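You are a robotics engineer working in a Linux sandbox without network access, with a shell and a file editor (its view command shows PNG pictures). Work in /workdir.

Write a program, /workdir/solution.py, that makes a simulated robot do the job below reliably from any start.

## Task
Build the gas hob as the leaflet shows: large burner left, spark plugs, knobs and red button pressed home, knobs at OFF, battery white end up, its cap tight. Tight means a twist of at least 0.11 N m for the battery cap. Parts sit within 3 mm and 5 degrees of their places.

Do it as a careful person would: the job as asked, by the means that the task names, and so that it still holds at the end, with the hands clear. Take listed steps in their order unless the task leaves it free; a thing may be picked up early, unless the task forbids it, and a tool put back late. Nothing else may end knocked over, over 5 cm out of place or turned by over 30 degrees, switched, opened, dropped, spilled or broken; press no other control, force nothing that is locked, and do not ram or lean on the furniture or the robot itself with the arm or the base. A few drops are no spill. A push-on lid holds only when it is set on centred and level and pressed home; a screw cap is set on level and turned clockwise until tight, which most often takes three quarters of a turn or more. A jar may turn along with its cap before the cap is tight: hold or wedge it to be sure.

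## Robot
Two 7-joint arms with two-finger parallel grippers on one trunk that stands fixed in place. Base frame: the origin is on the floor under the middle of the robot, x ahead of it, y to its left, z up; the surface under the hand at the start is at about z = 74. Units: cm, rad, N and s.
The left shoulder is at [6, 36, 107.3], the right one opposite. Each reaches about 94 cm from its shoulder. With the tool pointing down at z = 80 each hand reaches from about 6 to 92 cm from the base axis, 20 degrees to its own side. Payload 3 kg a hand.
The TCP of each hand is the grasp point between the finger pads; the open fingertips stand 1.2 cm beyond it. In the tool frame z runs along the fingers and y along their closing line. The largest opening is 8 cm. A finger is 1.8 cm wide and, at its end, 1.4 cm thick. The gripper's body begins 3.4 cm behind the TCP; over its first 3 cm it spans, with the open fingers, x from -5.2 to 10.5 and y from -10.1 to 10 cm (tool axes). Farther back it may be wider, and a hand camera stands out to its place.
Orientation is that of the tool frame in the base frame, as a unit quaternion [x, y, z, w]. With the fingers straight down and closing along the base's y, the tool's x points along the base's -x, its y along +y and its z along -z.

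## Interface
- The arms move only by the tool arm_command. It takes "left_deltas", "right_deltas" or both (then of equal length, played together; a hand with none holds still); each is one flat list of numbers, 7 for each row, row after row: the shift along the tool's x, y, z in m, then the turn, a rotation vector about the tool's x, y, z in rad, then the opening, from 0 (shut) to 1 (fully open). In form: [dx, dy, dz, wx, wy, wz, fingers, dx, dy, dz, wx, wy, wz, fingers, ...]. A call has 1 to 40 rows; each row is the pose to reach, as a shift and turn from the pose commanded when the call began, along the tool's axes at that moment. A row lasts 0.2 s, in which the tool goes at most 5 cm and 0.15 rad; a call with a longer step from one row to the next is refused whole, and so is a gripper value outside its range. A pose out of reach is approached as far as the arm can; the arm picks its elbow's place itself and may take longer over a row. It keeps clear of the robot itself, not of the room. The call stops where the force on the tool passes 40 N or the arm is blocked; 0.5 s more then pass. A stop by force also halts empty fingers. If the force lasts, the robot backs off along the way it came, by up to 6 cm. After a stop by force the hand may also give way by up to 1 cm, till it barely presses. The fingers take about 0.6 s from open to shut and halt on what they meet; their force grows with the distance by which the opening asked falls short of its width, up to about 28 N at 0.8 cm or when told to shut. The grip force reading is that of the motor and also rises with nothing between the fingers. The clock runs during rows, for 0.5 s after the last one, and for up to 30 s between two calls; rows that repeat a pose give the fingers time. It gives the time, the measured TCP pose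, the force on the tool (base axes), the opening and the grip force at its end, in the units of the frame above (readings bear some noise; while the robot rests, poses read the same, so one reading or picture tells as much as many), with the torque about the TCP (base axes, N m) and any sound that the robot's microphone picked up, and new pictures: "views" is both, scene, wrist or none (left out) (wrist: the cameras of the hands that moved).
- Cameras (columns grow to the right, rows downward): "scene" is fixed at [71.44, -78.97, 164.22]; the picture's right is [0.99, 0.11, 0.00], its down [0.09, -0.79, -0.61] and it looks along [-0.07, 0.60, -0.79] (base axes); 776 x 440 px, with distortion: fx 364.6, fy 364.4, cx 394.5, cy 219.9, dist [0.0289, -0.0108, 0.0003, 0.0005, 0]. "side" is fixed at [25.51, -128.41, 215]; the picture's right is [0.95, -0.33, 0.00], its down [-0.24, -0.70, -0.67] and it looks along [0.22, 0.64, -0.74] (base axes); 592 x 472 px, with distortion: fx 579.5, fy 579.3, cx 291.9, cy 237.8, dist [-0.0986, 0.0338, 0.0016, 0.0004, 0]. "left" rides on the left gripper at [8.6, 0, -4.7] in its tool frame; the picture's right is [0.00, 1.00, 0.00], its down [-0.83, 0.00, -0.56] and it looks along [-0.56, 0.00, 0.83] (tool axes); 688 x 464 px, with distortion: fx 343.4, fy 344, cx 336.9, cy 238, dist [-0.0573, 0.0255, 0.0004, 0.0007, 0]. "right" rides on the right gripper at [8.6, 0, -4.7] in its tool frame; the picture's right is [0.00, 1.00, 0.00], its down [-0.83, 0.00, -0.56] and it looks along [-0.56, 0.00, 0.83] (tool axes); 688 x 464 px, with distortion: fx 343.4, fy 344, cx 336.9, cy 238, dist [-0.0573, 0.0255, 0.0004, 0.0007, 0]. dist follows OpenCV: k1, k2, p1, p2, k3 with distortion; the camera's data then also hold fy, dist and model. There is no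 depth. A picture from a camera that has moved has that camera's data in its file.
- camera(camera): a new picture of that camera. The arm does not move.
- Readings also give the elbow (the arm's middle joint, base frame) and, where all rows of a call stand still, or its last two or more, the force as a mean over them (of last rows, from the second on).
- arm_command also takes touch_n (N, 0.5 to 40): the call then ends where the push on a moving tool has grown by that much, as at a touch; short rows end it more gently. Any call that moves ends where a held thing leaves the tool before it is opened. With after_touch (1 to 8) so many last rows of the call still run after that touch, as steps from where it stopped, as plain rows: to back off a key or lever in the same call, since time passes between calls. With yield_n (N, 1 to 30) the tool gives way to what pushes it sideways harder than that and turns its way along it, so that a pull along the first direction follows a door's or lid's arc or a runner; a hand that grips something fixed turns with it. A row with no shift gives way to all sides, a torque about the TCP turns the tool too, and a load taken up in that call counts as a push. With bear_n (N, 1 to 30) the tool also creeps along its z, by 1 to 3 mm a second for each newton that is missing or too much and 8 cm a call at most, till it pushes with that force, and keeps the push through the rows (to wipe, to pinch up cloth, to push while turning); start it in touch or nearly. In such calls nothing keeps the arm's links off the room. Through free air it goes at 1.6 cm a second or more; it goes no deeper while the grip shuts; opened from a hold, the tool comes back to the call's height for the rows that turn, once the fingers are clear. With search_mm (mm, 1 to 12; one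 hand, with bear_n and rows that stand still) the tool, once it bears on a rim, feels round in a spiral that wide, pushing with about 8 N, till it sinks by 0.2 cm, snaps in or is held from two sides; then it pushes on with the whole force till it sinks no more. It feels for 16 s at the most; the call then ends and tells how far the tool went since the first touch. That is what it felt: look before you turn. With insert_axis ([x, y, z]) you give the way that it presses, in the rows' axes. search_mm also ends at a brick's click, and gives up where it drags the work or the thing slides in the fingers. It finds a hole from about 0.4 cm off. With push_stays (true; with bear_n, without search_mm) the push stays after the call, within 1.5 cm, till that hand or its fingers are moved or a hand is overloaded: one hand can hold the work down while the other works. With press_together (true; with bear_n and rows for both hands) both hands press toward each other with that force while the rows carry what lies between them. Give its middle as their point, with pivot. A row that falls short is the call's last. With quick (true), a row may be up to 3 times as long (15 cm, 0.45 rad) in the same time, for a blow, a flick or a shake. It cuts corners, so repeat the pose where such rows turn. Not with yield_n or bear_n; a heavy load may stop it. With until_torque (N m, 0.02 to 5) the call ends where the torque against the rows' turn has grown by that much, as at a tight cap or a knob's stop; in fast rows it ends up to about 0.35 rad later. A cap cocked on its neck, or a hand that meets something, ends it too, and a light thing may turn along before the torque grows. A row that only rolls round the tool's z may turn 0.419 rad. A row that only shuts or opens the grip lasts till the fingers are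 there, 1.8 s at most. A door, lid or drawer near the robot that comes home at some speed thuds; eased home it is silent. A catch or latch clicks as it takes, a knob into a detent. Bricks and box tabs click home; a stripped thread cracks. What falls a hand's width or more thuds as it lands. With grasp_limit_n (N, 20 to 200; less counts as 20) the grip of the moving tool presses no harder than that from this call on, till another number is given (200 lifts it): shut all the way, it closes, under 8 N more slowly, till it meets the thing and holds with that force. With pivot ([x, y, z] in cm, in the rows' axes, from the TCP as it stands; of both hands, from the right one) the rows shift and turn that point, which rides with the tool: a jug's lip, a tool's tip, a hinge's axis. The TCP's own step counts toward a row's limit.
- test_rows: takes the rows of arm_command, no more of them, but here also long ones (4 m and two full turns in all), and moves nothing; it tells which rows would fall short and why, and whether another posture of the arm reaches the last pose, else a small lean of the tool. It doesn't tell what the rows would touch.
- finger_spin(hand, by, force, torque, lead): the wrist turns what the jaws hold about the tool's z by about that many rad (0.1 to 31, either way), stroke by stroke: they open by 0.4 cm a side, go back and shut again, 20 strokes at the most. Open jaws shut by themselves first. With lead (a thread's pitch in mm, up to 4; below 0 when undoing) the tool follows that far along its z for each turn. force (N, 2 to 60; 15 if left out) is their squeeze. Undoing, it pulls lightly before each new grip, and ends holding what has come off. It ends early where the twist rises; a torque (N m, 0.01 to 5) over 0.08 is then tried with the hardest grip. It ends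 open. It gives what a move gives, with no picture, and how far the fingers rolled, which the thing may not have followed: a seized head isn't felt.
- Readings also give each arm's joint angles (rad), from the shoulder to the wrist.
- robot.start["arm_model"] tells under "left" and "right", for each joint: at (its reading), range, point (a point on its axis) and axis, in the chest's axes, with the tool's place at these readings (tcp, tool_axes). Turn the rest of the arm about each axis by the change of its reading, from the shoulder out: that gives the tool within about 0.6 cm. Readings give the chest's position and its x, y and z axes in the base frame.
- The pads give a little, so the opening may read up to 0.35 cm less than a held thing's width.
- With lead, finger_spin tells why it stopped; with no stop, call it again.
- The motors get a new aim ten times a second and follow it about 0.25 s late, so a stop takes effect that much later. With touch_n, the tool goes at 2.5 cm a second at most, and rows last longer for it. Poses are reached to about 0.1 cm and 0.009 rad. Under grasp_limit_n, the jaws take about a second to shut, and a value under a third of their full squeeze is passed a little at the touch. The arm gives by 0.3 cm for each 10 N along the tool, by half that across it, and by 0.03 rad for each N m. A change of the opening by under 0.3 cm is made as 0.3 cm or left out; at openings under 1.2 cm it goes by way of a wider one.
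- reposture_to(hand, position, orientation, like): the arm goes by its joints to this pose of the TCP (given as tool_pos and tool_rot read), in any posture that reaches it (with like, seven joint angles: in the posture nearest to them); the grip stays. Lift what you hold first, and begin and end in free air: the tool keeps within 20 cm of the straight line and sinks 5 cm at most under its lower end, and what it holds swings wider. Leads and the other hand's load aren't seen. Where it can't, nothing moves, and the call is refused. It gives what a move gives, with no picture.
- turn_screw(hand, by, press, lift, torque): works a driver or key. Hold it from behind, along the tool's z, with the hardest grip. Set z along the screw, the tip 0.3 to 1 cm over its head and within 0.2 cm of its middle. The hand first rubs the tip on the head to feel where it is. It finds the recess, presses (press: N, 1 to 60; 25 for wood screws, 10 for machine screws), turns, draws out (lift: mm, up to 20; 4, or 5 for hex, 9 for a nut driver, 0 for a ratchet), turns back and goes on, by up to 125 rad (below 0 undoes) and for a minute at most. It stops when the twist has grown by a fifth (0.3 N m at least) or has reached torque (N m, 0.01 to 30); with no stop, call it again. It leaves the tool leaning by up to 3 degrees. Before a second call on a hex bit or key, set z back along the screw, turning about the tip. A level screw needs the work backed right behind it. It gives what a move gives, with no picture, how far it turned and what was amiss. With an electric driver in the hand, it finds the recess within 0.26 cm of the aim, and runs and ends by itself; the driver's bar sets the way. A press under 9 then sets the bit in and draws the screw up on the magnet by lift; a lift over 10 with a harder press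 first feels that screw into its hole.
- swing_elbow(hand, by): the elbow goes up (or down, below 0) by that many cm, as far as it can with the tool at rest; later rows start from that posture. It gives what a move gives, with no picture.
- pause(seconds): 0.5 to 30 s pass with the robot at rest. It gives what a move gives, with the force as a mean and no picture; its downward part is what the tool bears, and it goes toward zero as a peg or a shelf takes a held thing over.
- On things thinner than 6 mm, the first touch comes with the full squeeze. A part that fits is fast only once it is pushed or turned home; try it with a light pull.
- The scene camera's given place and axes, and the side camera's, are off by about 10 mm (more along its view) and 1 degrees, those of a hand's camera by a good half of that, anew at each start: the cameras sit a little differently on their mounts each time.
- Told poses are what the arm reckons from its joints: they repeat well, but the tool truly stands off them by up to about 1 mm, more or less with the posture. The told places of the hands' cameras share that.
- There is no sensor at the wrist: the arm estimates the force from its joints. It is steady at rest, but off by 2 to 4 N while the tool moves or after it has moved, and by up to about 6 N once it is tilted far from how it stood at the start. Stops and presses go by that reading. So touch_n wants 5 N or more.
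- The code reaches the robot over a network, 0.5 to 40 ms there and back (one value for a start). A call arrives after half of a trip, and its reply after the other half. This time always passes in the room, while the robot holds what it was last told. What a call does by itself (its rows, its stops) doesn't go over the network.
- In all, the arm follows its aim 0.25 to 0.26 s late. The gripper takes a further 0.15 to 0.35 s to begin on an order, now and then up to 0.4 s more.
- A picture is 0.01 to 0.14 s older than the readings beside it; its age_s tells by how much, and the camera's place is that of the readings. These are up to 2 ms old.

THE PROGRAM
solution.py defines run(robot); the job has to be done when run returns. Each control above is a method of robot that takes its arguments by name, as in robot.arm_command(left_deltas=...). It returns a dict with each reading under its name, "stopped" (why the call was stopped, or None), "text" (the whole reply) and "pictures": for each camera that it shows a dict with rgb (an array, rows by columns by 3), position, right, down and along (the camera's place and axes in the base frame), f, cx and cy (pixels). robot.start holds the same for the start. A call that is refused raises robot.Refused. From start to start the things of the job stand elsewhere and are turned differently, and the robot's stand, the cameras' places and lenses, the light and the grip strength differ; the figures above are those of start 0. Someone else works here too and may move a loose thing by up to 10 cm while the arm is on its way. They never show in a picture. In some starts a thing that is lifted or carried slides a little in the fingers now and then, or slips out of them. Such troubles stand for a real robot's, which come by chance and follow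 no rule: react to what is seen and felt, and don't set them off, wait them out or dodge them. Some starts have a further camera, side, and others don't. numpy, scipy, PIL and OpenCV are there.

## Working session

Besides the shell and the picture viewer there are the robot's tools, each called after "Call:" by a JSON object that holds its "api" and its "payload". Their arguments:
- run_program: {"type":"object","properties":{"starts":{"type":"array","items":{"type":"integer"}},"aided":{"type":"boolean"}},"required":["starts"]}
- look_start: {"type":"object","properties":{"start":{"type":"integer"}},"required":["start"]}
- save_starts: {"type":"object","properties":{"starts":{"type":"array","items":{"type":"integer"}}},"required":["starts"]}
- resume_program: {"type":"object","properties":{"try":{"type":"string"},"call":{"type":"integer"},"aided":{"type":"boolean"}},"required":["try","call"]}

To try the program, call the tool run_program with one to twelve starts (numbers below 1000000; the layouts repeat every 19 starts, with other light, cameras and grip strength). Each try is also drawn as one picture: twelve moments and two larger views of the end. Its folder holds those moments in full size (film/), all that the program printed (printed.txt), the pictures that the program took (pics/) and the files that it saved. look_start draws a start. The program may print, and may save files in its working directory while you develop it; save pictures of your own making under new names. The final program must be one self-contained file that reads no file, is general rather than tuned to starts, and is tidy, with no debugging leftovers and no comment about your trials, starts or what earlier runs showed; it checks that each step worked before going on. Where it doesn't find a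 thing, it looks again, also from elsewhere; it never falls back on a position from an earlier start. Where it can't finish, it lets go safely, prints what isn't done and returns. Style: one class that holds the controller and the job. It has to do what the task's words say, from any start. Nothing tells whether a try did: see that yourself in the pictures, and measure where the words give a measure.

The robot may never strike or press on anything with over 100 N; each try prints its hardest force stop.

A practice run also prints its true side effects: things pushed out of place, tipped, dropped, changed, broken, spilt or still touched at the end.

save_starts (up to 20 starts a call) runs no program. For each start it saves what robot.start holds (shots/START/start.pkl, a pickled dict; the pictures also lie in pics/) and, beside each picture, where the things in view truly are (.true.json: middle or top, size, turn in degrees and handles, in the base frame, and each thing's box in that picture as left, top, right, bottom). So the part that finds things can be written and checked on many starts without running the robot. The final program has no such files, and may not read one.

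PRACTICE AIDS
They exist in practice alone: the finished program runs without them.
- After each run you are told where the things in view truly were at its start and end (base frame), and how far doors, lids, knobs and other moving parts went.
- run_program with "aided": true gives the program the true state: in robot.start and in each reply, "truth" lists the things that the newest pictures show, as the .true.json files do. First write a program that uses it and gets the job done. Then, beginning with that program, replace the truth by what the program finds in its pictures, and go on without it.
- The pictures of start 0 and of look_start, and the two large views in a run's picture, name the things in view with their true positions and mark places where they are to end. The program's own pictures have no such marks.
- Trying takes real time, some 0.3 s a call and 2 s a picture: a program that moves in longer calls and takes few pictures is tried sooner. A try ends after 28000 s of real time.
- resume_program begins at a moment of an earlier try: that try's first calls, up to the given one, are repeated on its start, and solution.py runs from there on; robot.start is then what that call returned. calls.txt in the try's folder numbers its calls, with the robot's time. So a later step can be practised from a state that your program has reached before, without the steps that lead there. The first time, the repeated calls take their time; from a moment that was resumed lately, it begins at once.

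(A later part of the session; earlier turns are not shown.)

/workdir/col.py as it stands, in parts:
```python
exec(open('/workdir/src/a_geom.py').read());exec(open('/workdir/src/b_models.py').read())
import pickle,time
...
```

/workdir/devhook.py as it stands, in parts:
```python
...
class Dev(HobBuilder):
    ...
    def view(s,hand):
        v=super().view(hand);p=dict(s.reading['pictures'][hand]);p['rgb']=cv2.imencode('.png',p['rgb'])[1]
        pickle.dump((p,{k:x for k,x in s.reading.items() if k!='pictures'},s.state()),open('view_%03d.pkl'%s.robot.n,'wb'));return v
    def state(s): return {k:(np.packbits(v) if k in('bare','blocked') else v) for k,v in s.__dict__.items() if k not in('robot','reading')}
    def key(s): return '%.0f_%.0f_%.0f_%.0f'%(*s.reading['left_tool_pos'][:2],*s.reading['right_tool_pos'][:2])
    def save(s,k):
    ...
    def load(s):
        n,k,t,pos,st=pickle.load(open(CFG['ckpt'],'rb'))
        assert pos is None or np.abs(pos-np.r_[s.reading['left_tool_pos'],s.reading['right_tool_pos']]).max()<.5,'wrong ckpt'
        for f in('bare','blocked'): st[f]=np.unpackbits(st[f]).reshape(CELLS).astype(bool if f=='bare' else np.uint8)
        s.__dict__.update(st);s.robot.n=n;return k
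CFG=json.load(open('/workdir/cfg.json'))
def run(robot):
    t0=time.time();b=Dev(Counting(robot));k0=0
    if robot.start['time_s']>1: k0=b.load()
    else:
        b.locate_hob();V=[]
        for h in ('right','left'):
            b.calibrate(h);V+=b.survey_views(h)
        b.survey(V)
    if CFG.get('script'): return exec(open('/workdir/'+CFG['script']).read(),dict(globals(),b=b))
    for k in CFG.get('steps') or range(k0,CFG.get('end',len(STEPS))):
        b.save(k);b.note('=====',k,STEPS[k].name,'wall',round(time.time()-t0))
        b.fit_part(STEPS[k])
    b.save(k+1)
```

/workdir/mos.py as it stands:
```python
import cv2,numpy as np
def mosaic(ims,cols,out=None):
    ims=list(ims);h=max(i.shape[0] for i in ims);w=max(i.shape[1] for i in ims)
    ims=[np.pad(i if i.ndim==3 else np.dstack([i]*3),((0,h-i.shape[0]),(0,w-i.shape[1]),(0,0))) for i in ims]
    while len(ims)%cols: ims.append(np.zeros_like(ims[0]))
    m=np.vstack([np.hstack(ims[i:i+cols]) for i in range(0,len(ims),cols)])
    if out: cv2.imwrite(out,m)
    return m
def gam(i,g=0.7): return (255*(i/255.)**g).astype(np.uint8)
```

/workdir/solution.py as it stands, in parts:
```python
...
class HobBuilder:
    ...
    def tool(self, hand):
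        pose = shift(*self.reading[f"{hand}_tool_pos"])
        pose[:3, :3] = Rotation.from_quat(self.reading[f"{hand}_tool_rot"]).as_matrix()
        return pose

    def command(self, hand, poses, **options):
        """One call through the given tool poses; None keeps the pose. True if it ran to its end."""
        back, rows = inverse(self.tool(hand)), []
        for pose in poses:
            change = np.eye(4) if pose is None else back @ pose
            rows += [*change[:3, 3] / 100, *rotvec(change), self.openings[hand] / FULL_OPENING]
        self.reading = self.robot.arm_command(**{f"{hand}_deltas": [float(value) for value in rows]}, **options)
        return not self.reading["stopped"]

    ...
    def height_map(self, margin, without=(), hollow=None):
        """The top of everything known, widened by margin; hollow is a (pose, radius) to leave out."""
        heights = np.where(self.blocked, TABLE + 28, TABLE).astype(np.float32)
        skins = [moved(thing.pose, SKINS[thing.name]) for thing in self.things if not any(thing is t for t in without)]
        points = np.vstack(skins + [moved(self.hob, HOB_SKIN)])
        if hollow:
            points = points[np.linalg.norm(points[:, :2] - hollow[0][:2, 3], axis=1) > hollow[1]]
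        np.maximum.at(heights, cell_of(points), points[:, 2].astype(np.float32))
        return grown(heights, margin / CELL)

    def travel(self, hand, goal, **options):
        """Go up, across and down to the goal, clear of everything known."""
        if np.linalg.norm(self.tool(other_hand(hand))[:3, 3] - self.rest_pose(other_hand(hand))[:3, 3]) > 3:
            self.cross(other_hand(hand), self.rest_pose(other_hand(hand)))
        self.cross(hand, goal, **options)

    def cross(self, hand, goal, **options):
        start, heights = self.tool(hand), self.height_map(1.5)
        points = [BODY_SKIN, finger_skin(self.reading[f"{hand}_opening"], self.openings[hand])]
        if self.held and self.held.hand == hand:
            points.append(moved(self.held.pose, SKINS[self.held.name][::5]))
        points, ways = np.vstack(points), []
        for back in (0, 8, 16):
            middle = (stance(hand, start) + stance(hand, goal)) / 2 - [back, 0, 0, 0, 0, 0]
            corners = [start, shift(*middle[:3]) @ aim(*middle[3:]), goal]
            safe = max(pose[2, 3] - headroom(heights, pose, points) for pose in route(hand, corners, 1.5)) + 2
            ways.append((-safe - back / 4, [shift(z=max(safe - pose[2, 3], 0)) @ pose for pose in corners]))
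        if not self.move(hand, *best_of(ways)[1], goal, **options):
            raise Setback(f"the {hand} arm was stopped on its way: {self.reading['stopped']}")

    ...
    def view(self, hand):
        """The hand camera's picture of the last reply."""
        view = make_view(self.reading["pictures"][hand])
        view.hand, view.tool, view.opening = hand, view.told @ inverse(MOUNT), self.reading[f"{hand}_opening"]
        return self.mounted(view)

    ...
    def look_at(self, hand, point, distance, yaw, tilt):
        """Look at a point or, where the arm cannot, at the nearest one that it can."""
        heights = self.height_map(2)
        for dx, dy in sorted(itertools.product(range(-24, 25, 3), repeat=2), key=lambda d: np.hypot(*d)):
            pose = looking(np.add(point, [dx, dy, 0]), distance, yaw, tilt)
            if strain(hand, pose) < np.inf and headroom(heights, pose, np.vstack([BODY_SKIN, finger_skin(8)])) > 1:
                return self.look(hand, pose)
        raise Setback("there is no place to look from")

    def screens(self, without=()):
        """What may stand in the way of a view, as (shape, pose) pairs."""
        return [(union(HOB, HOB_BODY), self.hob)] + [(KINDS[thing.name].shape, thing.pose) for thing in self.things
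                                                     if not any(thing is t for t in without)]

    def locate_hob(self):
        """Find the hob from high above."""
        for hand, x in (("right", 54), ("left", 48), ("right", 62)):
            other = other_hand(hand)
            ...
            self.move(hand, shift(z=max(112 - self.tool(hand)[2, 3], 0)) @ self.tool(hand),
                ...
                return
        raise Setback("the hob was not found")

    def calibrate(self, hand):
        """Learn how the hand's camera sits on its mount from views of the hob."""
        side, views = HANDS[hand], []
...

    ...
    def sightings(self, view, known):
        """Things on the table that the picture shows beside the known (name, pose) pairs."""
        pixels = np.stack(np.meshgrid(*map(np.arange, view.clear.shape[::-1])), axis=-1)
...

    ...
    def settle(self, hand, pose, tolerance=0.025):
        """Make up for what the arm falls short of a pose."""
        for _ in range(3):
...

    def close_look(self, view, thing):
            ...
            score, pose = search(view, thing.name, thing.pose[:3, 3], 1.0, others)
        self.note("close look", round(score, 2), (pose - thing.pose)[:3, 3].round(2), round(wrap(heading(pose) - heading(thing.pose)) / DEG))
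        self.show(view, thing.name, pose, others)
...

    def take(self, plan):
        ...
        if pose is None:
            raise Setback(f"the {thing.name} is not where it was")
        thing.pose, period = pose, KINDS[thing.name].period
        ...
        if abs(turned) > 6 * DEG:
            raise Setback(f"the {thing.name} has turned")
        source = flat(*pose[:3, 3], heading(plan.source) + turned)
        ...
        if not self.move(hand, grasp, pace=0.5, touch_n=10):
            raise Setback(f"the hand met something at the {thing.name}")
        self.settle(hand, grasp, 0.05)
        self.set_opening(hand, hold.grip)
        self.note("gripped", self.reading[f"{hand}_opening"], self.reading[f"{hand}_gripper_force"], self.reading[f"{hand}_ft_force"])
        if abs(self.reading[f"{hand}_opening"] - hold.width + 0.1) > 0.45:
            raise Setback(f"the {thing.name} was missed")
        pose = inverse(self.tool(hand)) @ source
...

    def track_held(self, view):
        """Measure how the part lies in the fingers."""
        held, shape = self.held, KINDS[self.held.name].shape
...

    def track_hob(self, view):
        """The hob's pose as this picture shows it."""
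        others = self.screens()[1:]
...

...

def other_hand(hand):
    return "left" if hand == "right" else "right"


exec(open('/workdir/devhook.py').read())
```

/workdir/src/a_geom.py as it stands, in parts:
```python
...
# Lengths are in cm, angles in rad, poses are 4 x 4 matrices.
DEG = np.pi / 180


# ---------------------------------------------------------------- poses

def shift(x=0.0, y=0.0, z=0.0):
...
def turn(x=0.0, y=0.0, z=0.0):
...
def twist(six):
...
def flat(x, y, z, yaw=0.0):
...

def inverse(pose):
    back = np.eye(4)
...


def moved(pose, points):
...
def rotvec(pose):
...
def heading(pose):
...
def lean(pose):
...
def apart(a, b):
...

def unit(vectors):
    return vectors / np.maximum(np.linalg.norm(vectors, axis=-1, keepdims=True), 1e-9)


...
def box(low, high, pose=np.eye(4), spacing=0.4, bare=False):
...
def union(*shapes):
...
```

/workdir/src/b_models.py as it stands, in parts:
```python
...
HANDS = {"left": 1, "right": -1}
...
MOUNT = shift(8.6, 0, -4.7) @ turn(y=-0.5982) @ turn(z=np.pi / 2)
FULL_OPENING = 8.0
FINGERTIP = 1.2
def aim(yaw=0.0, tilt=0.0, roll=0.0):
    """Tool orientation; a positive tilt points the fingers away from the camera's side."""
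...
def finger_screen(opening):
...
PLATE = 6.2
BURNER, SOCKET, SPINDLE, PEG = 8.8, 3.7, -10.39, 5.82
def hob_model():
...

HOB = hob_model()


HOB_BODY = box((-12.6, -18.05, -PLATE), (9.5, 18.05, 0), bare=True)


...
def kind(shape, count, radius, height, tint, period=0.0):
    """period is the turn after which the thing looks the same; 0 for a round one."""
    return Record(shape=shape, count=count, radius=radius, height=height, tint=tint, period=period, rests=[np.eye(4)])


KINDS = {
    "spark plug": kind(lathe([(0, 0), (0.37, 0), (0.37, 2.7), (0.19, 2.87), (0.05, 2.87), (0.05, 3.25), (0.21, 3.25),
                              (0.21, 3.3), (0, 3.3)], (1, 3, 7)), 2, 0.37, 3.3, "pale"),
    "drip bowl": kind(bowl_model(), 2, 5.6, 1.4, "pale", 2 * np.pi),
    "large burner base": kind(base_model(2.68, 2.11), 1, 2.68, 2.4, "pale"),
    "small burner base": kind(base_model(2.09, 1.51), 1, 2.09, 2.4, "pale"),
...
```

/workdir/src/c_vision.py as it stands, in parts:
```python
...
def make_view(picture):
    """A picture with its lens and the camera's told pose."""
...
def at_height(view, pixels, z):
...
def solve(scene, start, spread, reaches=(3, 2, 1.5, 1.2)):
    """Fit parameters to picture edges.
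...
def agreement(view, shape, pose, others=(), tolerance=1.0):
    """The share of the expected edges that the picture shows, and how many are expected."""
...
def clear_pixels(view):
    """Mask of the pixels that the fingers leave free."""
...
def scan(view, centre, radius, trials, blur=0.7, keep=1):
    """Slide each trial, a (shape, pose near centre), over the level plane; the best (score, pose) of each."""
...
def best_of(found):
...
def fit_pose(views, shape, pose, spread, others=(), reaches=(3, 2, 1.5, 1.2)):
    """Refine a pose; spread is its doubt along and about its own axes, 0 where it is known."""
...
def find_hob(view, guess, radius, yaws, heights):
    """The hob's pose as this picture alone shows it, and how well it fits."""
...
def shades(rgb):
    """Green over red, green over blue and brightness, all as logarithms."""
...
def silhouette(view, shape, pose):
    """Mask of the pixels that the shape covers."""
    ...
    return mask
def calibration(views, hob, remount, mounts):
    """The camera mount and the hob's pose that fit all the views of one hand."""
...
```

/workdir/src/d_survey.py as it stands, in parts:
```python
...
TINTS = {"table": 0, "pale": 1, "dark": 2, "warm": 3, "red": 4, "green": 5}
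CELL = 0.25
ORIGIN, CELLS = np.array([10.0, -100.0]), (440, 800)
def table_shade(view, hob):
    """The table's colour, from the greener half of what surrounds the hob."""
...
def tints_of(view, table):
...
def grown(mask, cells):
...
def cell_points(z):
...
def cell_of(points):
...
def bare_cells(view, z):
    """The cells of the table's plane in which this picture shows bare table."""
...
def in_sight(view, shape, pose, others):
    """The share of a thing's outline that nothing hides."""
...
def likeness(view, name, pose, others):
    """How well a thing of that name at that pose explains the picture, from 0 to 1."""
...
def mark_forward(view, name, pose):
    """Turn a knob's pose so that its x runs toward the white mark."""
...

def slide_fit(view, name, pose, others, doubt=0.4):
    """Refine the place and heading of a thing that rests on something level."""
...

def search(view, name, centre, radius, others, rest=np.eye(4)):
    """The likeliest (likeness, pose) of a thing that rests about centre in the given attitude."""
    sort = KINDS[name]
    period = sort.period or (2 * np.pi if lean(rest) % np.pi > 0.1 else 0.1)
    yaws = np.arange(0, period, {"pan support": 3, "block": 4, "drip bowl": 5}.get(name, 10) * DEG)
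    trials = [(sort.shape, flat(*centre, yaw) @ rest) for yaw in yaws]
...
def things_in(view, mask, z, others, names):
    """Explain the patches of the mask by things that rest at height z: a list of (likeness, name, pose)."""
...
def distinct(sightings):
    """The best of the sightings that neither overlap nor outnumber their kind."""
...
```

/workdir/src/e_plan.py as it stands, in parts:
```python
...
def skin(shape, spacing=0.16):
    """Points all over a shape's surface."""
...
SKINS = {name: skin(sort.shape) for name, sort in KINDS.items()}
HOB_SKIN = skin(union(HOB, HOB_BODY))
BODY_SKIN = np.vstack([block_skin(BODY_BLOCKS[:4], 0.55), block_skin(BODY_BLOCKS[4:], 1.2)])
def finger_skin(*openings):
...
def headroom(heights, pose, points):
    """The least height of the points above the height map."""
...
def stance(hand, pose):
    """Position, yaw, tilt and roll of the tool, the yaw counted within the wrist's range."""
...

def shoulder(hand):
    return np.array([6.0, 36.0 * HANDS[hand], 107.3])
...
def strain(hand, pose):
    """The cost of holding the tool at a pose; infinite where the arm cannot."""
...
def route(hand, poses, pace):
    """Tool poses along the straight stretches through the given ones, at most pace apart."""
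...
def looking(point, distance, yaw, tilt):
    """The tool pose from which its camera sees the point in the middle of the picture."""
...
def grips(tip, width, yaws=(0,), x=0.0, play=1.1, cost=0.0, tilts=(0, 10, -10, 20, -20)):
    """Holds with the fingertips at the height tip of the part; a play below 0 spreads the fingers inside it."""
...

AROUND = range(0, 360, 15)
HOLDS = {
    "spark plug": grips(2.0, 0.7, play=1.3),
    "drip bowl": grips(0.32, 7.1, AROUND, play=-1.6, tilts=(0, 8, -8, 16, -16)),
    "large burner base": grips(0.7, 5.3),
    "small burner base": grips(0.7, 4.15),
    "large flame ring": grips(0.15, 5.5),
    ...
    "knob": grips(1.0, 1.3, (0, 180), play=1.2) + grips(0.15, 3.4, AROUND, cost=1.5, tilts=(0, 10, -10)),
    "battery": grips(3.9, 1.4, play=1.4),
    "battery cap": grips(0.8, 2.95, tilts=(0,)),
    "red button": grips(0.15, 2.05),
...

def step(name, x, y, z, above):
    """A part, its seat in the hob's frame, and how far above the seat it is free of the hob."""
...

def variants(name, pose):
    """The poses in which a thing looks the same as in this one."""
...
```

```bash
cd /workdir
python3 - <<'E'
import re
p='src/b_models.py';s=open(p).read()
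s=s.replace('''    return Record(shape=shape, count=count, radius=radius, height=height, tint=tint, period=period, rests=[np.eye(4)])
''','''    lying = shift(z=radius) @ turn(y=np.pi / 2) @ shift(z=-height / 2)
    return Record(shape=shape, count=count, radius=radius, height=height, tint=tint, period=period,
                  rests=[np.eye(4)] + [lying] * (height > 1.5 * radius))
''')
open(p,'w').write(s)

p='src/e_plan.py';s=open(p).read()
a=s.index('def step(');b=s.index('def variants')
s=s[:a]+'''def step(name, x, y, z, above, way="set"):
    """A part, its seat in the hob's frame, how far above the seat it is free of the hob, and how it goes on."""
    return Record(name=name, seat=shift(x, y, z), above=above, way=way)


SIZES = (("large", BURNER), ("small", -BURNER))
STEPS = [*[step("spark plug", SOCKET, y, 0.1, 0.8, "press") for _, y in SIZES],
         *[step("drip bowl", 0, y, 0, 3.5) for _, y in SIZES],
         *[step(f"{size} burner base", 0, y, 0.2, 1.7) for size, y in SIZES],
         *[step(f"{size} flame ring", 0, y, 2.1, 0.6) for size, y in SIZES],
         *[step(f"{size} burner cap", 0, y, 2.7, 0.6) for size, y in SIZES],
         *[step("pan support", 0, y, 0, 1.5) for _, y in SIZES],
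         *[step("bezel", SPINDLE, y, 0, 2.2) for _, y in SIZES],
         *[step("knob", SPINDLE, y, 0.9, 1.4, "press") for _, y in SIZES],
         step("battery", SPINDLE, 0, -3.8, 4.4, "drop"),
         step("battery cap", SPINDLE, 0, 0, 1.3, "screw"),
         step("red button", SPINDLE, 0, 1.82, 0.7, "press")]
LEFT_TO_GO = {"set": 0, "press": 0, "drop": 0.9, "screw": 0.44}


'''+s[b:]
s=s.replace('''AROUND = range(0, 360, 15)
''','''def slant_grips(radius, height, width):
    """Holds halfway between end-on and side-on, which serve a rod both lying and standing."""
    slant = 45 * DEG
    corner = shift(0.08 - radius, 0, height) @ aim(0, -slant) @ shift(-0.9, 0, -FINGERTIP)
    return [Record(pose=pose, width=width, ready=width + 1.6, grip=0.0, cost=4.0) for pose in (corner, corner @ turn(z=np.pi))]


AROUND = range(0, 360, 15)
''')
open(p,'w').write(s)
E
python3 - <<'E'
exec(open('/workdir/dev.py').read())
np.set_printoptions(suppress=True,precision=2)
for h in slant_grips(.37,2.3,.7):
    print(h.pose); print(moved(h.pose,[(-.9,0,1.2),(.9,0,1.2),(0,0,0),(8.6,0,-4.7)]))
E
```

```text
[[-0.71  0.   -0.71  1.19]
 [ 0.    1.    0.    0.  ]
 [ 0.71  0.   -0.71  2.51]
 [ 0.    0.    0.    1.  ]]
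[[ 0.98  0.    1.03]
 [-0.29  0.    2.3 ]
 [ 1.19  0.    2.51]
 [-1.56  0.   11.92]]
[[ 0.71  0.   -0.71  1.19]
 [ 0.   -1.    0.    0.  ]
 [-0.71 -0.   -0.71  2.51]
 [ 0.    0.    0.    1.  ]]
[[-0.29 -0.    2.3 ]
 [ 0.98  0.    1.03]
 [ 1.19  0.    2.51]
 [10.6   0.   -0.25]]
```

```bash
cd /workdir; python3 - <<'E'
p='src/e_plan.py';s=open(p).read()
a=s.index('def slant_grips');b=s.index('AROUND = ')
s=s[:a]+'''def slant_grip(radius, height, width):
    """A hold halfway between end-on and side-on, which serves a rod both lying and standing."""
    pose = shift(0.08 - radius, 0, height) @ aim(np.pi, 45 * DEG) @ shift(0.9, 0, -FINGERTIP)
    return [Record(pose=pose, width=width, ready=width + 1.6, grip=0.0, cost=4.0)]


'''+s[b:]
s=s.replace('grips(2.0, 0.7, play=1.3),','grips(2.0, 0.7, play=1.3) + slant_grip(0.37, 2.3, 0.7),')
s=s.replace('grips(3.9, 1.4, play=1.4),','grips(3.9, 1.4, play=1.4) + slant_grip(0.72, 3.8, 1.4),')
s=s.replace('grips(0.8, 2.95, tilts=(0,)),','grips(0.8, 2.95, tilts=(0, 10, -10)),')
open(p,'w').write(s)

p='src/c_vision.py';s=open(p).read()
a=s.index('def calibration');
s=s[:a].rstrip('\n')+'''


def calibration(views, hob):
    """The camera's offset on its mount and the hob's pose that fit all the views of one hand."""
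    points, x = HOB.marks[::25, :3], np.zeros(10)
    for radius, yaws, heights, least in ((5, (-3, -1.5, 0, 1.5, 3), (-2, -1, 0, 1, 2), 0.5),
                                         (1.5, (-1, 0, 1), (-0.4, 0, 0.4), 0.6)):
        fits = [(view, *find_hob(view, hob @ flat(*x[6:]), radius, np.multiply(yaws, DEG), heights)) for view in views]
        good = [(view, inverse(view.pose) @ pose) for view, score, pose in fits if score > least]

        def misses(x):
            gaps = [moved(twist(x[:6]) @ seen, points) - moved(inverse(view.told) @ hob @ flat(*x[6:]), points)
                    for view, seen in good]
            return np.r_[np.ravel(gaps), x * [0.1, 0.1, 0.1, 5, 5, 5, 0, 0, 3, 0]]

        x = least_squares(misses, x, loss="soft_l1", f_scale=0.1).x
        for view in views:
            view.pose = view.told @ twist(x[:6])
            view.clear = clear_pixels(view)
    if len(good) < 4:
        raise Setback("the hand camera could not be calibrated on the hob")

    def scene(x):
        return [(view, shift(*x[10 + 3 * k:13 + 3 * k]) @ view.told @ twist(x[:6]), HOB, hob @ flat(*x[6:10]), ())
                for k, view in enumerate(views)]

    x = solve(scene, np.r_[x[:8], 0, x[9], np.zeros(3 * len(views))],
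              np.r_[1, 1, 1, 0.1, 0.1, 0.1, 1, 1, 0.02, 0.1, np.full(3 * len(views), 0.02)], (4, 3, 2, 1.5, 1.2))
    return twist(x[:6]), hob @ flat(*x[6:10])
'''
open(p,'w').write(s)

p='src/a_geom.py';s=open(p).read()
s=s.replace('''DEG = np.pi / 180
''','''DEG = np.pi / 180
TABLE = 74.0
Setback = RuntimeWarning  # raised when a step did not go as meant and may be tried again
''')
s=s.replace('''def unit(vectors):''','''def angle_between(a, b):
    return float(np.linalg.norm(rotvec(inverse(a) @ b)))


def unit(vectors):''')
open(p,'w').write(s)
E
cat > src/f_job.py <<'E'
# ---------------------------------------------------------------- the job

class HobBuilder:
    def __init__(self, robot):
        self.robot, self.reading = robot, robot.start
        self.openings = dict.fromkeys(HANDS, FULL_OPENING)
        self.mounts = dict.fromkeys(HANDS, np.eye(4))
        self.shades = {}
        self.hob = None
        self.things = []
        self.held = None
        self.leads = {}
        self.snapped = False
        self.bare = np.zeros(CELLS, bool)
        self.blocked = np.zeros(CELLS, np.uint8)
        self.beyond = np.zeros(CELLS, np.uint8)

    # ------------------------------------------------------------ moving

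    def tool(self, hand):
        pose = shift(*self.reading[f"{hand}_tool_pos"])
        pose[:3, :3] = Rotation.from_quat(self.reading[f"{hand}_tool_rot"]).as_matrix()
        return pose

    def command(self, hand, poses, **options):
        """One call through the given tool poses; None keeps the pose. True if it ran to its end."""
        back, rows = inverse(self.tool(hand)), []
        for pose in poses:
            change = np.eye(4) if pose is None else back @ pose
            rows += [*change[:3, 3] / 100, *rotvec(change), self.openings[hand] / FULL_OPENING]
        try:
            self.reading = self.robot.arm_command(**{f"{hand}_deltas": [float(value) for value in rows]}, **options)
        except self.robot.Refused as refusal:
            raise Setback(f"a move was refused: {refusal}") from None
        self.snapped |= "snap" in self.reading["text"]
        held = self.held
        if held and abs(self.reading[f"{held.hand}_opening"] - held.opening) > 0.4:
            self.held, self.leads[held.name] = None, (self.tool(held.hand) @ held.pose)[:3, 3]
            raise Setback(f"the {held.name} slipped out of the fingers")
        return not self.reading["stopped"]

    def move(self, hand, *poses, pace=4.5, **options):
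        steps = route(hand, [self.tool(hand), *poses], pace)
        while len(steps) > 30:
            if not self.command(hand, steps[:30], **{k: v for k, v in options.items() if k != "views"}):
                return False
            steps = route(hand, [self.tool(hand), steps[30]], pace) + steps[31:]
        return self.command(hand, steps + steps[-1:] * ("views" in options), **options)

    def settle(self, hand, pose):
        """Make up for what the arm falls short of a pose."""
        for _ in range(2):
            error = (self.tool(hand) - pose)[:3, 3]
            if np.hypot(*error[:2]) > 0.06 or abs(error[2]) > 0.08:
                self.command(hand, [shift(*0.3 * error) @ pose])

    def bear(self, hand, force, rows=4, **options):
        """Push straight down with that force."""
        down = [float(value) for value in -self.tool(hand)[2, :3]]
        self.command(hand, [None] * rows, bear_n=force, insert_axis=down, **options)

    def ease(self, hand):
        """Take the push off the tool."""
        push = self.reading[f"{hand}_ft_force"][2]
        if push > 4:
            self.command(hand, [shift(z=0.03 * (push - 2)) @ self.tool(hand)])

    def set_opening(self, hand, opening):
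        self.openings[hand] = float(np.clip(opening, 0, FULL_OPENING))
        self.command(hand, [None] * 2)

    def height_map(self, margin, without=(), hollow=None):
        """The top of everything known, widened by margin; hollow is a (pose, radius) to leave out."""
        heights = np.where(self.blocked, TABLE + 28, TABLE).astype(np.float32)
        skins = [moved(thing.pose, SKINS[thing.name]) for thing in self.others(*without)]
        points = np.vstack(skins + [moved(self.hob, HOB_SKIN)])
        if hollow:
            points = points[np.linalg.norm(points[:, :2] - hollow[0][:2, 3], axis=1) > hollow[1]]
        np.maximum.at(heights, cell_of(points), points[:, 2].astype(np.float32))
        return grown(heights, margin / CELL)

    def travel(self, hand, goal, **options):
        """Take one hand to the goal while the other keeps out of the way."""
        self.park(other_hand(hand))
        self.cross(hand, goal, **options)

    def park(self, hand):
        if np.linalg.norm((self.tool(hand) - rest_pose(hand))[:3, 3]) > 3:
            self.cross(hand, rest_pose(hand))

    def cross(self, hand, goal, **options):
        """Go up, across and down to the goal, clear of everything known."""
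        start, heights = self.tool(hand), self.height_map(1.5)
        points = [BODY_SKIN, finger_skin(self.reading[f"{hand}_opening"], self.openings[hand])]
        if self.held and self.held.hand == hand:
            points.append(moved(self.held.pose, SKINS[self.held.name][::5]))
        points, ways = np.vstack(points), []
        for back in (0, 8, 16):
            middle = (stance(hand, start) + stance(hand, goal)) / 2 - [back, 0, 0, 0, 0, 0]
            corners = [start, shift(*middle[:3]) @ aim(*middle[3:]), goal]
            safe = max(pose[2, 3] - headroom(heights, pose, points) for pose in route(hand, corners, 1.5)) + 1.5
            ways.append((-safe - back / 4, [shift(z=max(safe - pose[2, 3], 0)) @ pose for pose in corners]))
        if not self.move(hand, *best_of(ways)[1], goal, pace=3.5 if self.held else 4.5, **options):
            raise Setback(f"the {hand} arm was stopped on its way: {self.reading['stopped']}")

    # ------------------------------------------------------------ seeing

    def view(self, hand):
        """The hand camera's picture of the last reply."""
        view = make_view(self.reading["pictures"][hand])
        view.hand, view.tool, view.opening = hand, view.told @ inverse(MOUNT), self.reading[f"{hand}_opening"]
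        view.pose = view.told @ self.mounts[hand]
        view.screens = [(finger_screen(view.opening + k), view.tool) for k in ([0] if hand in self.shades else [-2, 2])]
        view.clear = clear_pixels(view)
        if hand in self.shades:
            view.tints = tints_of(view, self.shades[hand])
        return view

    def look(self, hand, pose):
        self.travel(hand, pose, views="wrist")
        return self.view(hand)

    def look_at(self, hand, point, distance, yaw, tilt):
        """Look at a point or, where the arm cannot, at the nearest one that it can."""
        heights, points = self.height_map(2), np.vstack([BODY_SKIN, finger_skin(FULL_OPENING)])
        self.openings[hand] = FULL_OPENING
        for dx, dy in sorted(itertools.product(range(-30, 31, 3), repeat=2), key=lambda d: np.hypot(*d)):
            pose = looking(np.add(point, [dx, dy, 0]), distance, yaw, tilt)
            if strain(hand, pose) < np.inf and headroom(heights, pose, points) > 1:
                return self.look(hand, pose)
        raise Setback("there is no place to look from")

    def others(self, *things):
        return [other for other in self.things if not any(other is thing for thing in things)]

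    def loose(self, name):
        return [thing for thing in self.things if thing.name == name and not thing.fitted]

    def missing(self, name):
        return KINDS[name].count - sum(thing.name == name for thing in self.things)

    def screens(self, *without):
        """What may stand in the way of a view, as (shape, pose) pairs."""
        return [(WHOLE_HOB, self.hob)] + [(KINDS[thing.name].shape, thing.pose) for thing in self.others(*without)]

    def locate_hob(self):
        """Find the hob from high above."""
        for hand, x in (("right", 54), ("left", 48), ("right", 62)):
            raised = {side: shift(z=max(112 - self.tool(side)[2, 3], 0)) @ self.tool(side) for side in HANDS}
            self.move(other_hand(hand), raised[other_hand(hand)], rest_pose(other_hand(hand)))
            self.move(hand, raised[hand], shift(x, 5 * HANDS[hand], 114) @ aim(0, -10 * DEG), views="wrist")
            guess = flat(x + 14, 0, TABLE + PLATE)
            score, pose = find_hob(self.view(hand), guess, 24, np.arange(-24, 25, 2) * DEG, (-2, 0, 2))
            if score > 0.55:
                self.hob = flat(*pose[:2, 3], TABLE + PLATE, heading(pose))
                return
        raise Setback("the hob was not found")

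    def calibrate(self, hand):
        """Learn how the hand's camera sits on its mount from views of the hob."""
        side, views = HANDS[hand], []
        for x, y, distance, yaw, tilt in ((-3, 4, 28, 0, -10), (-3, 5, 24, -60, -10), (-6, 4, 19, 0, 20),
                                          (-6, 5, 19, 30, -30), (-6, 5, 19, 85, 15), (-4, 4, 24, 150, -10)):
            views.append(self.look_at(hand, moved(self.hob, [x, side * y, 0]), distance, -side * yaw * DEG, tilt * DEG))
        self.mounts[hand], self.hob = calibration(views, self.hob)
        self.shades[hand] = table_shade(views[0], self.hob)

    def survey_views(self, hand, yaw=0.0):
        side, (x, y) = HANDS[hand], self.hob[:2, 3]
        return [self.look_at(hand, (x + dx, y + side * dy, TABLE), 36, -side * yaw, -20 * DEG)
                for dx, dy in ((-22, 10), (-16, 38), (6, 42))]

    def map_table(self, views):
        """Learn where the table is bare, where it ends and where something tall stands."""
        for view in views:
            self.bare |= bare_cells(view, TABLE)
        self.beyond = cv2.morphologyEx((~self.bare).astype(np.uint8), cv2.MORPH_OPEN, np.ones((53, 53)))
        near = np.abs(moved(inverse(self.hob), cell_points(TABLE))[..., :2] + [1.5, 0]) < [18, 23]
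        self.beyond[near.all(axis=-1)] = 0
        self.blocked = self.beyond.copy()
        self.blocked[:np.nonzero(self.bare.sum(axis=1) > 100)[0].min() + 8] = 0

    def get_bearings(self):
        """Find the hob, calibrate both hand cameras and list what lies on the table."""
        self.shades, self.mounts, views = {}, dict.fromkeys(HANDS, np.eye(4)), []
        self.locate_hob()
        for hand in ("right", "left"):
            self.calibrate(hand)
            views += self.survey_views(hand)
        self.map_table(views)
        found = []
        for view in views:
            sure = [(name, pose) for score, name, pose in distinct(found) if score > 0.87]
            found += self.sightings(view, sure, [name for name in KINDS if name != "spark plug"])
        self.things = [Record(name=name, pose=pose, fitted=False) for _, name, pose in distinct(found)]
        self.things += [Record(name="spark plug", pose=block.pose @ hole, fitted=False)
                        for block in self.loose("block") for hole in BLOCK_HOLES]

    def sightings(self, view, known, names):
        """Things on the table that the picture shows beside the known (name, pose) pairs."""
        pixels = np.stack(np.meshgrid(*map(np.arange, view.clear.shape[::-1])), axis=-1)
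        on_table = grown(self.beyond, 2)[cell_of(at_height(view, pixels, TABLE))].reshape(view.clear.shape) == 0
        explained = silhouette(view, WHOLE_HOB, self.hob)
        for name, pose in known:
            explained |= silhouette(view, KINDS[name].shape, pose)
        mask = on_table & (view.tints != TINTS["table"]) & (view.clear > 0) & (grown(explained, 4) == 0)
        return things_in(view, mask, TABLE, [(HOB_BODY, self.hob)], names)

    def forget(self, thing):
        self.things, self.leads[thing.name] = self.others(thing), thing.pose[:3, 3]

    def take_stock(self, view):
        """Bring the list of loose things in line with a picture from above."""
        seen = []
        for thing in [thing for thing in self.things if not thing.fitted]:
            others = self.screens(thing)
            near = np.linalg.norm((thing.pose - view.pose)[:3, 3]) < 48
            if near and in_sight(view, KINDS[thing.name].shape, thing.pose, others) > 0.7:
                pose = slide_fit(view, thing.name, thing.pose, others)
                score = likeness(view, thing.name, pose, others)
                self.note("stock", thing.name, score)
                if score > 0.45:
                    thing.pose = pose
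                    seen.append(thing)
                else:
                    self.forget(thing)
        known = [(thing.name, thing.pose) for thing in self.things]
        for score, name, pose in distinct(self.sightings(view, known, KINDS)):
            self.note("sighted", name, score, pose[:3, 3].round(1), lean(pose))
            moved_twins = [thing for thing in self.others(*seen)
                           if thing.name == name and not thing.fitted and apart(thing.pose, pose) < 13]
            if moved_twins and not self.missing(name):
                self.forget(moved_twins[0])
            if self.missing(name):
                self.things.append(Record(name=name, pose=pose, fitted=False))
                self.show(view, name, pose, ())
        for pose in [block.pose @ hole for block in self.loose("block") for hole in BLOCK_HOLES]:
            taken = any(apart(plug.pose, pose) < 1 for plug in self.loose("spark plug"))
            if self.missing("spark plug") and not taken and likeness(view, "spark plug", pose, self.screens()) > 0.55:
                self.things.append(Record(name="spark plug", pose=pose, fitted=False))

    def look_round(self, point, yaw=0.0):
        hand = "left" if point[1] > 0 else "right"
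        view = self.look_at(hand, (*point[:2], TABLE), 32, -HANDS[hand] * yaw, -20 * DEG)
        self.take_stock(view)
        return view

    def find(self, name):
        """Look for a missing thing where it was last known, then all over the table."""
        wanted = self.missing(name)
        if name in self.leads:
            for yaw in (0, 70 * DEG):
                self.look_round(self.leads[name], yaw)
                if self.missing(name) < wanted:
                    return
        for yaw in (0, 60 * DEG):
            for hand in HANDS:
                for view in self.survey_views(hand, yaw):
                    self.take_stock(view)
                if self.missing(name) < wanted:
                    return
        raise Setback(f"the {name} was not found")

    def close_look(self, view, thing):
        """Measure a loose thing in a picture from near by; False if it is not there."""
        others, shape = self.screens(thing), KINDS[thing.name].shape
        blocks = [block for block in self.loose("block") if thing.name == "spark plug" and lean(thing.pose) < 0.1
                  and min(apart(thing.pose, block.pose @ hole) for hole in BLOCK_HOLES) < 0.6]
        if blocks:
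            plugs = [(plug, inverse(blocks[0].pose) @ plug.pose) for plug in self.loose("spark plug")
                     if apart(plug.pose, blocks[0].pose) < 4.2]
            if not self.close_look(view, blocks[0]):
                return False
            for plug, hole in plugs:
                plug.pose = blocks[0].pose @ hole
            others = self.screens(thing)
            pose = fit_pose([view], shape, thing.pose, (0.05, 0.05, 0, 0, 0, 0), others, (3, 2, 1.5))
        elif thing.pose[2, 3] > TABLE + 3:
            pose = fit_pose([view], shape, thing.pose, (0.2, 0.2, 0.05, 0.03, 0.03, 0.05), others, (8, 5, 3, 2, 1.5, 1.2))
        else:
            yaws = np.arange(-9, 10, 3) * DEG if shows_turn(thing.name, thing.pose) else [0]
            trials = [(shape, spun(thing.pose, yaw)) for yaw in yaws]
            pose = best_of(scan(view, thing.pose[:3, 3] + [0, 0, 0.5], 1.0, trials, 1.0))[1]
            pose = slide_fit(view, thing.name, pose, others)
        score = likeness(view, thing.name, pose, others)
        self.note("close look", score, (pose - thing.pose)[:3, 3].round(2), angle_between(pose, thing.pose) / DEG)
        self.show(view, thing.name, pose, others)
        if score > 0.45:
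            thing.pose = pose
        return score > 0.45

    def track_held(self, view):
        """Measure how the part lies in the fingers."""
        held, shape = self.held, KINDS[self.held.name].shape

        def fitted(start, spread, reaches):
            x = solve(lambda x: [(view, view.pose, shape, view.tool @ twist(x) @ start, ())], np.zeros(6), spread, reaches)
            return agreement(view, shape, view.tool @ twist(x) @ start, tolerance=1.5)[0], twist(x) @ start

        score, pose = fitted(held.pose, (0.1, 0.03, 0.03, 0.01, 0.05, 0.03), (8, 5, 3, 2, 1.5, 1.2))
        first = score
        if score < 0.8:
            found = []
            for z in np.arange(-0.3, 1.0, 0.15):
                poses = [view.tool @ shift(z=z + 0.7) @ turn(y=pitch * DEG) @ shift(z=-0.7) @ held.pose
                         for pitch in range(-24, 25, 6)]
                found += scan(view, poses[4][:3, 3], 0.6, [(shape, pose) for pose in poses])
            for _, start in sorted(found, key=lambda entry: -entry[0])[:5]:
                start = inverse(view.tool) @ start
                start[1, 3] = held.pose[1, 3]
                rival = fitted(start, (0.1, 0.03, 0.1, 0.01, 0.1, 0.05), (4, 3, 2, 1.5, 1.2))
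                if rival[0] > max(score, first + 0.06):
                    score, pose = rival
        self.note("held", first, score, (pose - held.pose)[:3, 3].round(2), (rotvec(pose @ inverse(held.pose)) / DEG).round(1))
        self.show(view, held.name, view.tool @ pose, ())
        if score < 0.45:
            raise Setback(f"the {held.name} does not lie in the fingers as it should")
        held.pose = pose

    def track_hob(self, view):
        """The hob's pose as this picture shows it."""
        others = self.screens()[1:]
        if self.held:
            others.append((KINDS[self.held.name].shape, view.tool @ self.held.pose))
        pose = fit_pose([view], HOB, self.hob, (0.1, 0.1, 0.01, 0, 0, 0.003), others, (6, 4, 2.5, 1.5, 1.2))
        score, count = agreement(view, HOB, pose, others, 1.5)
        self.note("hob", score, count, (pose - self.hob)[:3, 3].round(2), (heading(pose) - heading(self.hob)) / DEG)
        return pose

    # ------------------------------------------------------------ planning

    def maps_at(self, name, pose, *without):
        """Height maps with a tight, a fair and a wide margin around a part's place."""
        hollow = None if name in ("drip bowl", "pan support") or lean(pose) > 0.1 else (pose, KINDS[name].radius + 0.35)
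        return [self.height_map(margin, without, hollow) for margin in (0.25, 0.5, 1.0)]

    def plan(self, thing, goal, source=None):
        """The best hand, hold and turns for taking a thing to a goal, or None."""
        source = thing.pose if source is None else source
        here, there = self.maps_at(thing.name, source, thing), self.maps_at(thing.name, goal, thing)
        best = Record(cost=np.inf)
        for hold in sorted(HOLDS[thing.name], key=lambda hold: hold.cost):
            for hand in HANDS:
                if hold.cost < best.cost:
                    taking, start = cheapest_turn(hand, thing.name, hold, source, here)
                    if hold.cost + taking < best.cost:
                        setting, end = cheapest_turn(hand, thing.name, hold, goal, there)
                        if hold.cost + taking + setting < best.cost:
                            best = Record(cost=hold.cost + taking + setting, thing=thing, hand=hand, hold=hold,
                                          source=start, goal=end)
        return best if best.cost < np.inf else None

    def free_spots(self, name, *near):
        """Upright poses on bare table, those with much room and near the given poses first; then some on the hob."""
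        heights = self.height_map(0)
        free = (heights < TABLE + 0.1) & (grown(self.beyond, 16) == 0)
        room = (cv2.distanceTransform(free.astype(np.uint8), cv2.DIST_L2, 5) * CELL - KINDS[name].radius)[::8, ::8]
        points = cell_points(TABLE)[::8, ::8]
        costs = sum(np.linalg.norm(points - pose[:3, 3], axis=-1) for pose in near) / len(near) - 2 * np.minimum(room, 9)
        costs[room < 1.5] = np.inf
        spots = []
        while len(spots) < 8 and costs.min() < np.inf:
            point = points[np.unravel_index(costs.argmin(), costs.shape)]
            costs[np.linalg.norm(points - point, axis=-1) < 8] = np.inf
            spots.append(shift(*point))
        if KINDS[name].radius < 1:
            spots += [self.hob @ shift(-11, y, 0) for y in (4.2, -4.2, 14.5, -14.5)]
        return [spot @ turn(z=yaw * DEG) for spot in spots for yaw in ((0, 60, 120) if KINDS[name].period else (0,))]

    def relay(self, thing, goal):
        """A plan that takes a thing to a spot from which it can reach the goal, or None."""
        for spot in self.free_spots(thing.name, thing.pose, goal):
            plan = self.plan(thing, spot)
            if plan and self.plan(thing, goal, plan.goal):
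                return plan
        return None

    def clearing(self, thing):
        """A plan that takes the nearest loose part out of a thing's way, or None."""
        neighbours = [(apart(other.pose, thing.pose) - KINDS[other.name].radius, other) for other in self.others(thing)
                      if other.name in HOLDS and not other.fitted]
        for gap, other in sorted(neighbours, key=lambda entry: entry[0]):
            for spot in self.free_spots(other.name, other.pose) if gap < 10 else []:
                plan = apart(spot, thing.pose) > 12 + KINDS[other.name].radius and self.plan(other, spot)
                if plan:
                    return plan
        return None

    # ------------------------------------------------------------ taking and setting down

    def take(self, plan):
        hand, thing, hold = plan.hand, plan.thing, plan.hold
        self.note("plan", thing.name, hand, plan.cost, *[(stance(hand, p @ hold.pose) * [1, 1, 1, 57.3, 57.3, 57.3]).round(0) for p in (plan.source, plan.goal)])
        self.openings[hand], before = hold.ready, thing.pose
        if not self.close_look(self.look(hand, shift(z=9) @ plan.source @ hold.pose), thing):
            self.forget(thing)
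            raise Setback(f"the {thing.name} is not where it was")
        if angle_between(before, thing.pose) > 10 * DEG:
            raise Setback(f"the {thing.name} has turned")
        source = thing.pose @ inverse(before) @ plan.source
        grasp = source @ hold.pose
        clear = moved(source, SKINS[thing.name])[:, 2].max() - moved(grasp, finger_skin(hold.ready))[:, 2].min() + 0.6
        self.move(hand, shift(z=clear + 1) @ grasp, shift(z=clear) @ grasp)
        self.settle(hand, shift(z=clear) @ grasp)
        for _ in range(3):
            if self.move(hand, grasp, pace=0.5, touch_n=10) or (self.tool(hand) - grasp)[2, 3] < 0.15:
                break
        else:
            self.forget(thing)
            raise Setback(f"the hand met something at the {thing.name}")
        self.settle(hand, grasp)
        self.set_opening(hand, hold.grip)
        opening = self.reading[f"{hand}_opening"]
        self.note("gripped", opening, (self.tool(hand) - grasp)[:3, 3].round(2), self.reading[f"{hand}_ft_force"])
        if abs(opening - hold.width + 0.1) > 0.4:
            self.forget(thing)
            self.set_opening(hand, hold.ready)
            raise Setback(f"the {thing.name} was missed")
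        pose = inverse(self.tool(hand)) @ source
        pose[1, 3] = inverse(hold.pose)[1, 3]
        self.things = self.others(thing)
        self.held = Record(name=thing.name, hand=hand, hold=hold, pose=pose, opening=opening)
        self.move(hand, shift(z=2) @ grasp, pace=1.0)

    def reachable_turn(self, goal):
        """The goal, turned if need be so that the hand has room there with the part as it now lies; or None."""
        held = self.held
        hold = Record(**{**vars(held.hold), "pose": inverse(held.pose)})
        if angle_between(hold.pose, held.hold.pose) < 3 * DEG:
            return goal
        return cheapest_turn(held.hand, held.name, hold, goal, self.maps_at(held.name, goal))[1]

    def line_up(self, goal, above):
        """Bring the held part just over its goal; that goal as the hand's camera shows it."""
        hand, hob = self.held.hand, self.hob
        for _ in range(4):
            view = self.look(hand, shift(z=above + 1.0) @ hob @ inverse(self.hob) @ goal @ inverse(self.held.pose))
            self.track_held(view)
            if goal[2, 3] > TABLE + 1:
                hob = self.track_hob(view)
            goal = self.reachable_turn(goal)
            if goal is None:
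                raise Setback(f"the {self.held.name} has slid too far in the fingers")
            seen = hob @ inverse(self.hob) @ goal
            tool = seen @ inverse(self.held.pose)
            if apart(tool, view.tool) < 0.5 and angle_between(tool, view.tool) < 4 * DEG:
                self.command(hand, [shift(z=above + 0.6) @ tool, shift(z=above + 0.2) @ tool])
                self.settle(hand, shift(z=above + 0.2) @ tool)
                return seen
        raise Setback(f"the {self.held.name} could not be lined up")

    def gap(self, goal):
        """How far the held part is above its goal."""
        return (self.tool(self.held.hand) @ self.held.pose - goal)[2, 3]

    def lower(self, goal):
        """Lower the held part until it rests."""
        hand = self.held.hand
        self.move(hand, shift(z=-0.15) @ goal @ inverse(self.held.pose), pace=0.25, touch_n=10)
        self.note("lowered", (self.tool(hand) @ self.held.pose - goal)[:3, 3].round(2), self.reading[f"{hand}_ft_force"])
        if self.gap(goal) > 0.12:
            self.bear(hand, 7)
            self.note("borne", (self.tool(hand) @ self.held.pose - goal)[:3, 3].round(2), self.reading[f"{hand}_ft_force"])

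    def let_go(self, pose):
        """Open the fingers on a part that rests at the pose and draw back; the thing and a picture of it."""
        held = self.held
        self.ease(held.hand)
        self.held, thing = None, Record(name=held.name, pose=pose, fitted=False)
        self.things.append(thing)
        self.set_opening(held.hand, held.hold.ready)
        tool = self.tool(held.hand)
        self.note("opened", (tool @ held.pose - pose)[:3, 3].round(2), self.reading[f"{held.hand}_ft_force"])
        self.move(held.hand, shift(z=2) @ tool, shift(z=8) @ tool, pace=2.5, views="wrist")
        return thing, self.view(held.hand)

    def shift_part(self, plan):
        """Move a loose part to a free spot."""
        self.take(plan)
        self.set_down(plan.goal)

    def set_down(self, spot):
        spot = self.line_up(spot, 0.5)
        self.lower(spot)
        thing, view = self.let_go(spot)
        if not self.close_look(view, thing):
            self.forget(thing)

    def put_aside(self):
        """Set the held part down on the nearest spot that will do, by feel alone."""
        held = self.held
        hold = Record(**{**vars(held.hold), "pose": inverse(held.pose)})
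        for rest in KINDS[held.name].rests:
            for spot in self.free_spots(held.name, self.tool(held.hand)):
                maps = self.maps_at(held.name, spot @ rest)
                pose = cheapest_turn(held.hand, held.name, hold, spot @ rest, maps)[1]
                if pose is not None:
                    self.travel(held.hand, shift(z=3) @ pose @ hold.pose)
                    self.lower(pose)
                    return self.forget(self.let_go(pose)[0])
        raise Setback(f"there is no room to put the {held.name} down")

    # ------------------------------------------------------------ fitting the parts

    def fetch(self, step):
        """Take up a part for the step, by way of a free spot if need be; its seat, turned as planned."""
        goal = self.hob @ shift(z=LEFT_TO_GO[step.way]) @ step.seat
        for _ in range(4):
            if self.missing(step.name) and (step.name in self.leads or not self.loose(step.name)):
                self.find(step.name)
                self.leads.pop(step.name, None)
            things = self.loose(step.name)
            plans = [plan for plan in (self.plan(thing, goal) for thing in things) if plan]
            if plans:
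                plan = min(plans, key=lambda plan: plan.cost + 0.01 * apart(plan.source, plan.goal))
                self.take(plan)
                return plan.goal
            detours = itertools.chain((self.relay(thing, goal) for thing in things), map(self.clearing, things))
            plan = next(filter(None, detours), None)
            if plan is None:
                break
            self.shift_part(plan)
        raise Setback(f"the {step.name} cannot be reached")

    def seat_part(self, step, goal):
        """Bring the held part home; where it then sits."""
        hand = self.held.hand
        for _ in range(3):
            seat = self.line_up(goal, step.above - LEFT_TO_GO[step.way])
            self.snapped = False
            self.lower(seat)
            if step.way == "press":
                self.bear(hand, 25, 8)
                self.note("pressed", (self.tool(hand) @ self.held.pose - seat)[:3, 3].round(2), self.reading[f"{hand}_ft_force"])
            if self.gap(seat) > 0.2 and not self.snapped:
                self.bear(hand, 28 if step.way == "press" else 8, search_mm=3)
                self.note("searched", (self.tool(hand) @ self.held.pose - seat)[:3, 3].round(2), self.reading[f"{hand}_ft_force"])
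            if self.gap(seat) < 0.25 or self.snapped:
                return seat
            self.ease(hand)
        raise Setback(f"the {step.name} does not go onto its seat")

    def press_home(self, hand, thing):
        """Push on a part's top with the shut fingertips."""
        top = thing.pose @ shift(z=KINDS[thing.name].height + FINGERTIP)
        top = shift(*top[:3, 3]) @ aim(stance(hand, self.tool(hand))[3])
        self.openings[hand] = 0
        self.travel(hand, shift(z=1.5) @ top)
        self.move(hand, top, pace=0.25, touch_n=10)
        self.bear(hand, 32, 8)
        self.note("pressed home", (self.tool(hand) - top)[:3, 3].round(2), self.reading[f"{hand}_ft_force"])
        self.openings[hand] = FULL_OPENING / 2
        self.move(hand, shift(z=1.5) @ top, shift(z=7) @ top, views="wrist")
        return self.view(hand)

    def start_thread(self, seat):
        """Turn the held cap onto its thread."""
        hand, axis = self.held.hand, shift(*seat[:3, 3])
        turns = [axis @ turn(z=-angle) @ inverse(axis) @ self.tool(hand) for angle in np.arange(0.1, 0.85, 0.1)]
        self.command(hand, turns, bear_n=5)

    def tighten(self, hand, seat):
        """Turn the cap clockwise, stroke by stroke, until it twice resists with more than the twist asked."""
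        grip, middle, firm, total = shift(*seat[:3, 3]) @ shift(z=1.2 + FINGERTIP), -HANDS[hand] * 40 * DEG, 0, 0.0
        self.openings[hand] = 4.2
        self.travel(hand, shift(z=2.5) @ grip @ aim(middle + 1.2))
        while total < 32:
            start = shift(z=max(0.3 - total / 60, 0)) @ grip
            self.move(hand, start @ aim(middle + 1.2))
            self.settle(hand, start @ aim(middle + 1.2))
            self.set_opening(hand, 0)
            if abs(self.reading[f"{hand}_opening"] - 2.9) > 0.3:
                raise Setback("the battery cap is not on its neck")
            slack, before = self.reading[f"{hand}_moment"][2], stance(hand, self.tool(hand))[3]
            turns = [self.tool(hand) @ turn(z=angle) for angle in np.arange(0.12, 2.41, 0.12)]
            if not self.command(hand, turns, until_torque=0.35):
                self.command(hand, [self.tool(hand) @ turn(z=angle) for angle in (0.04, 0.08, 0.12, 0.12, 0.12)])
            total += before - stance(hand, self.tool(hand))[3]
            resistance = self.reading[f"{hand}_moment"][2] - slack
            self.note("stroke", total, resistance, self.reading[f"{hand}_ft_force"])
            firm = firm + 1 if resistance > 0.18 else 0
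            self.set_opening(hand, 4.2)
            if firm == 2:
                self.move(hand, shift(z=3) @ self.tool(hand), shift(z=8) @ grip @ aim(middle), views="wrist")
                return self.view(hand)
        raise Setback("the battery cap does not come tight")

    def sits_right(self, view, thing, seat):
        """Measure a part on the hob; True if it is on its seat."""
        others, shape = self.screens(thing), KINDS[thing.name].shape
        hob = self.track_hob(view)
        seen = hob @ inverse(self.hob) @ seat
        pose = fit_pose([view], shape, seen, (0.1, 0.1, 0.1, 0.03, 0.03, 0.05), others, (8, 5, 3, 2, 1.5, 1.2))
        score, error = agreement(view, shape, pose, others, 1.5)[0], inverse(seen) @ pose
        self.note("check", score, error[:3, 3].round(2), (rotvec(error) / DEG).round(1))
        self.show(view, thing.name, pose, others)
        turned = abs(heading(error)) if KINDS[thing.name].period else 0
        good = score > 0.5 and np.hypot(*error[:2, 3]) < 0.25 and error[2, 3] < 0.3 and max(lean(error), turned) < 4 * DEG
        thing.pose = seat if good else seat @ error
        if score <= 0.5:
            self.forget(thing)
        return good

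    def fit_part(self, step):
        if self.held:
            self.put_aside()
        goal = self.fetch(step)
        hand = self.held.hand
        seen = self.seat_part(step, goal)
        if step.way == "screw":
            self.start_thread(seen)
        seat = shift(z=-LEFT_TO_GO[step.way]) @ variant_near(step.name, self.hob @ step.seat, goal)
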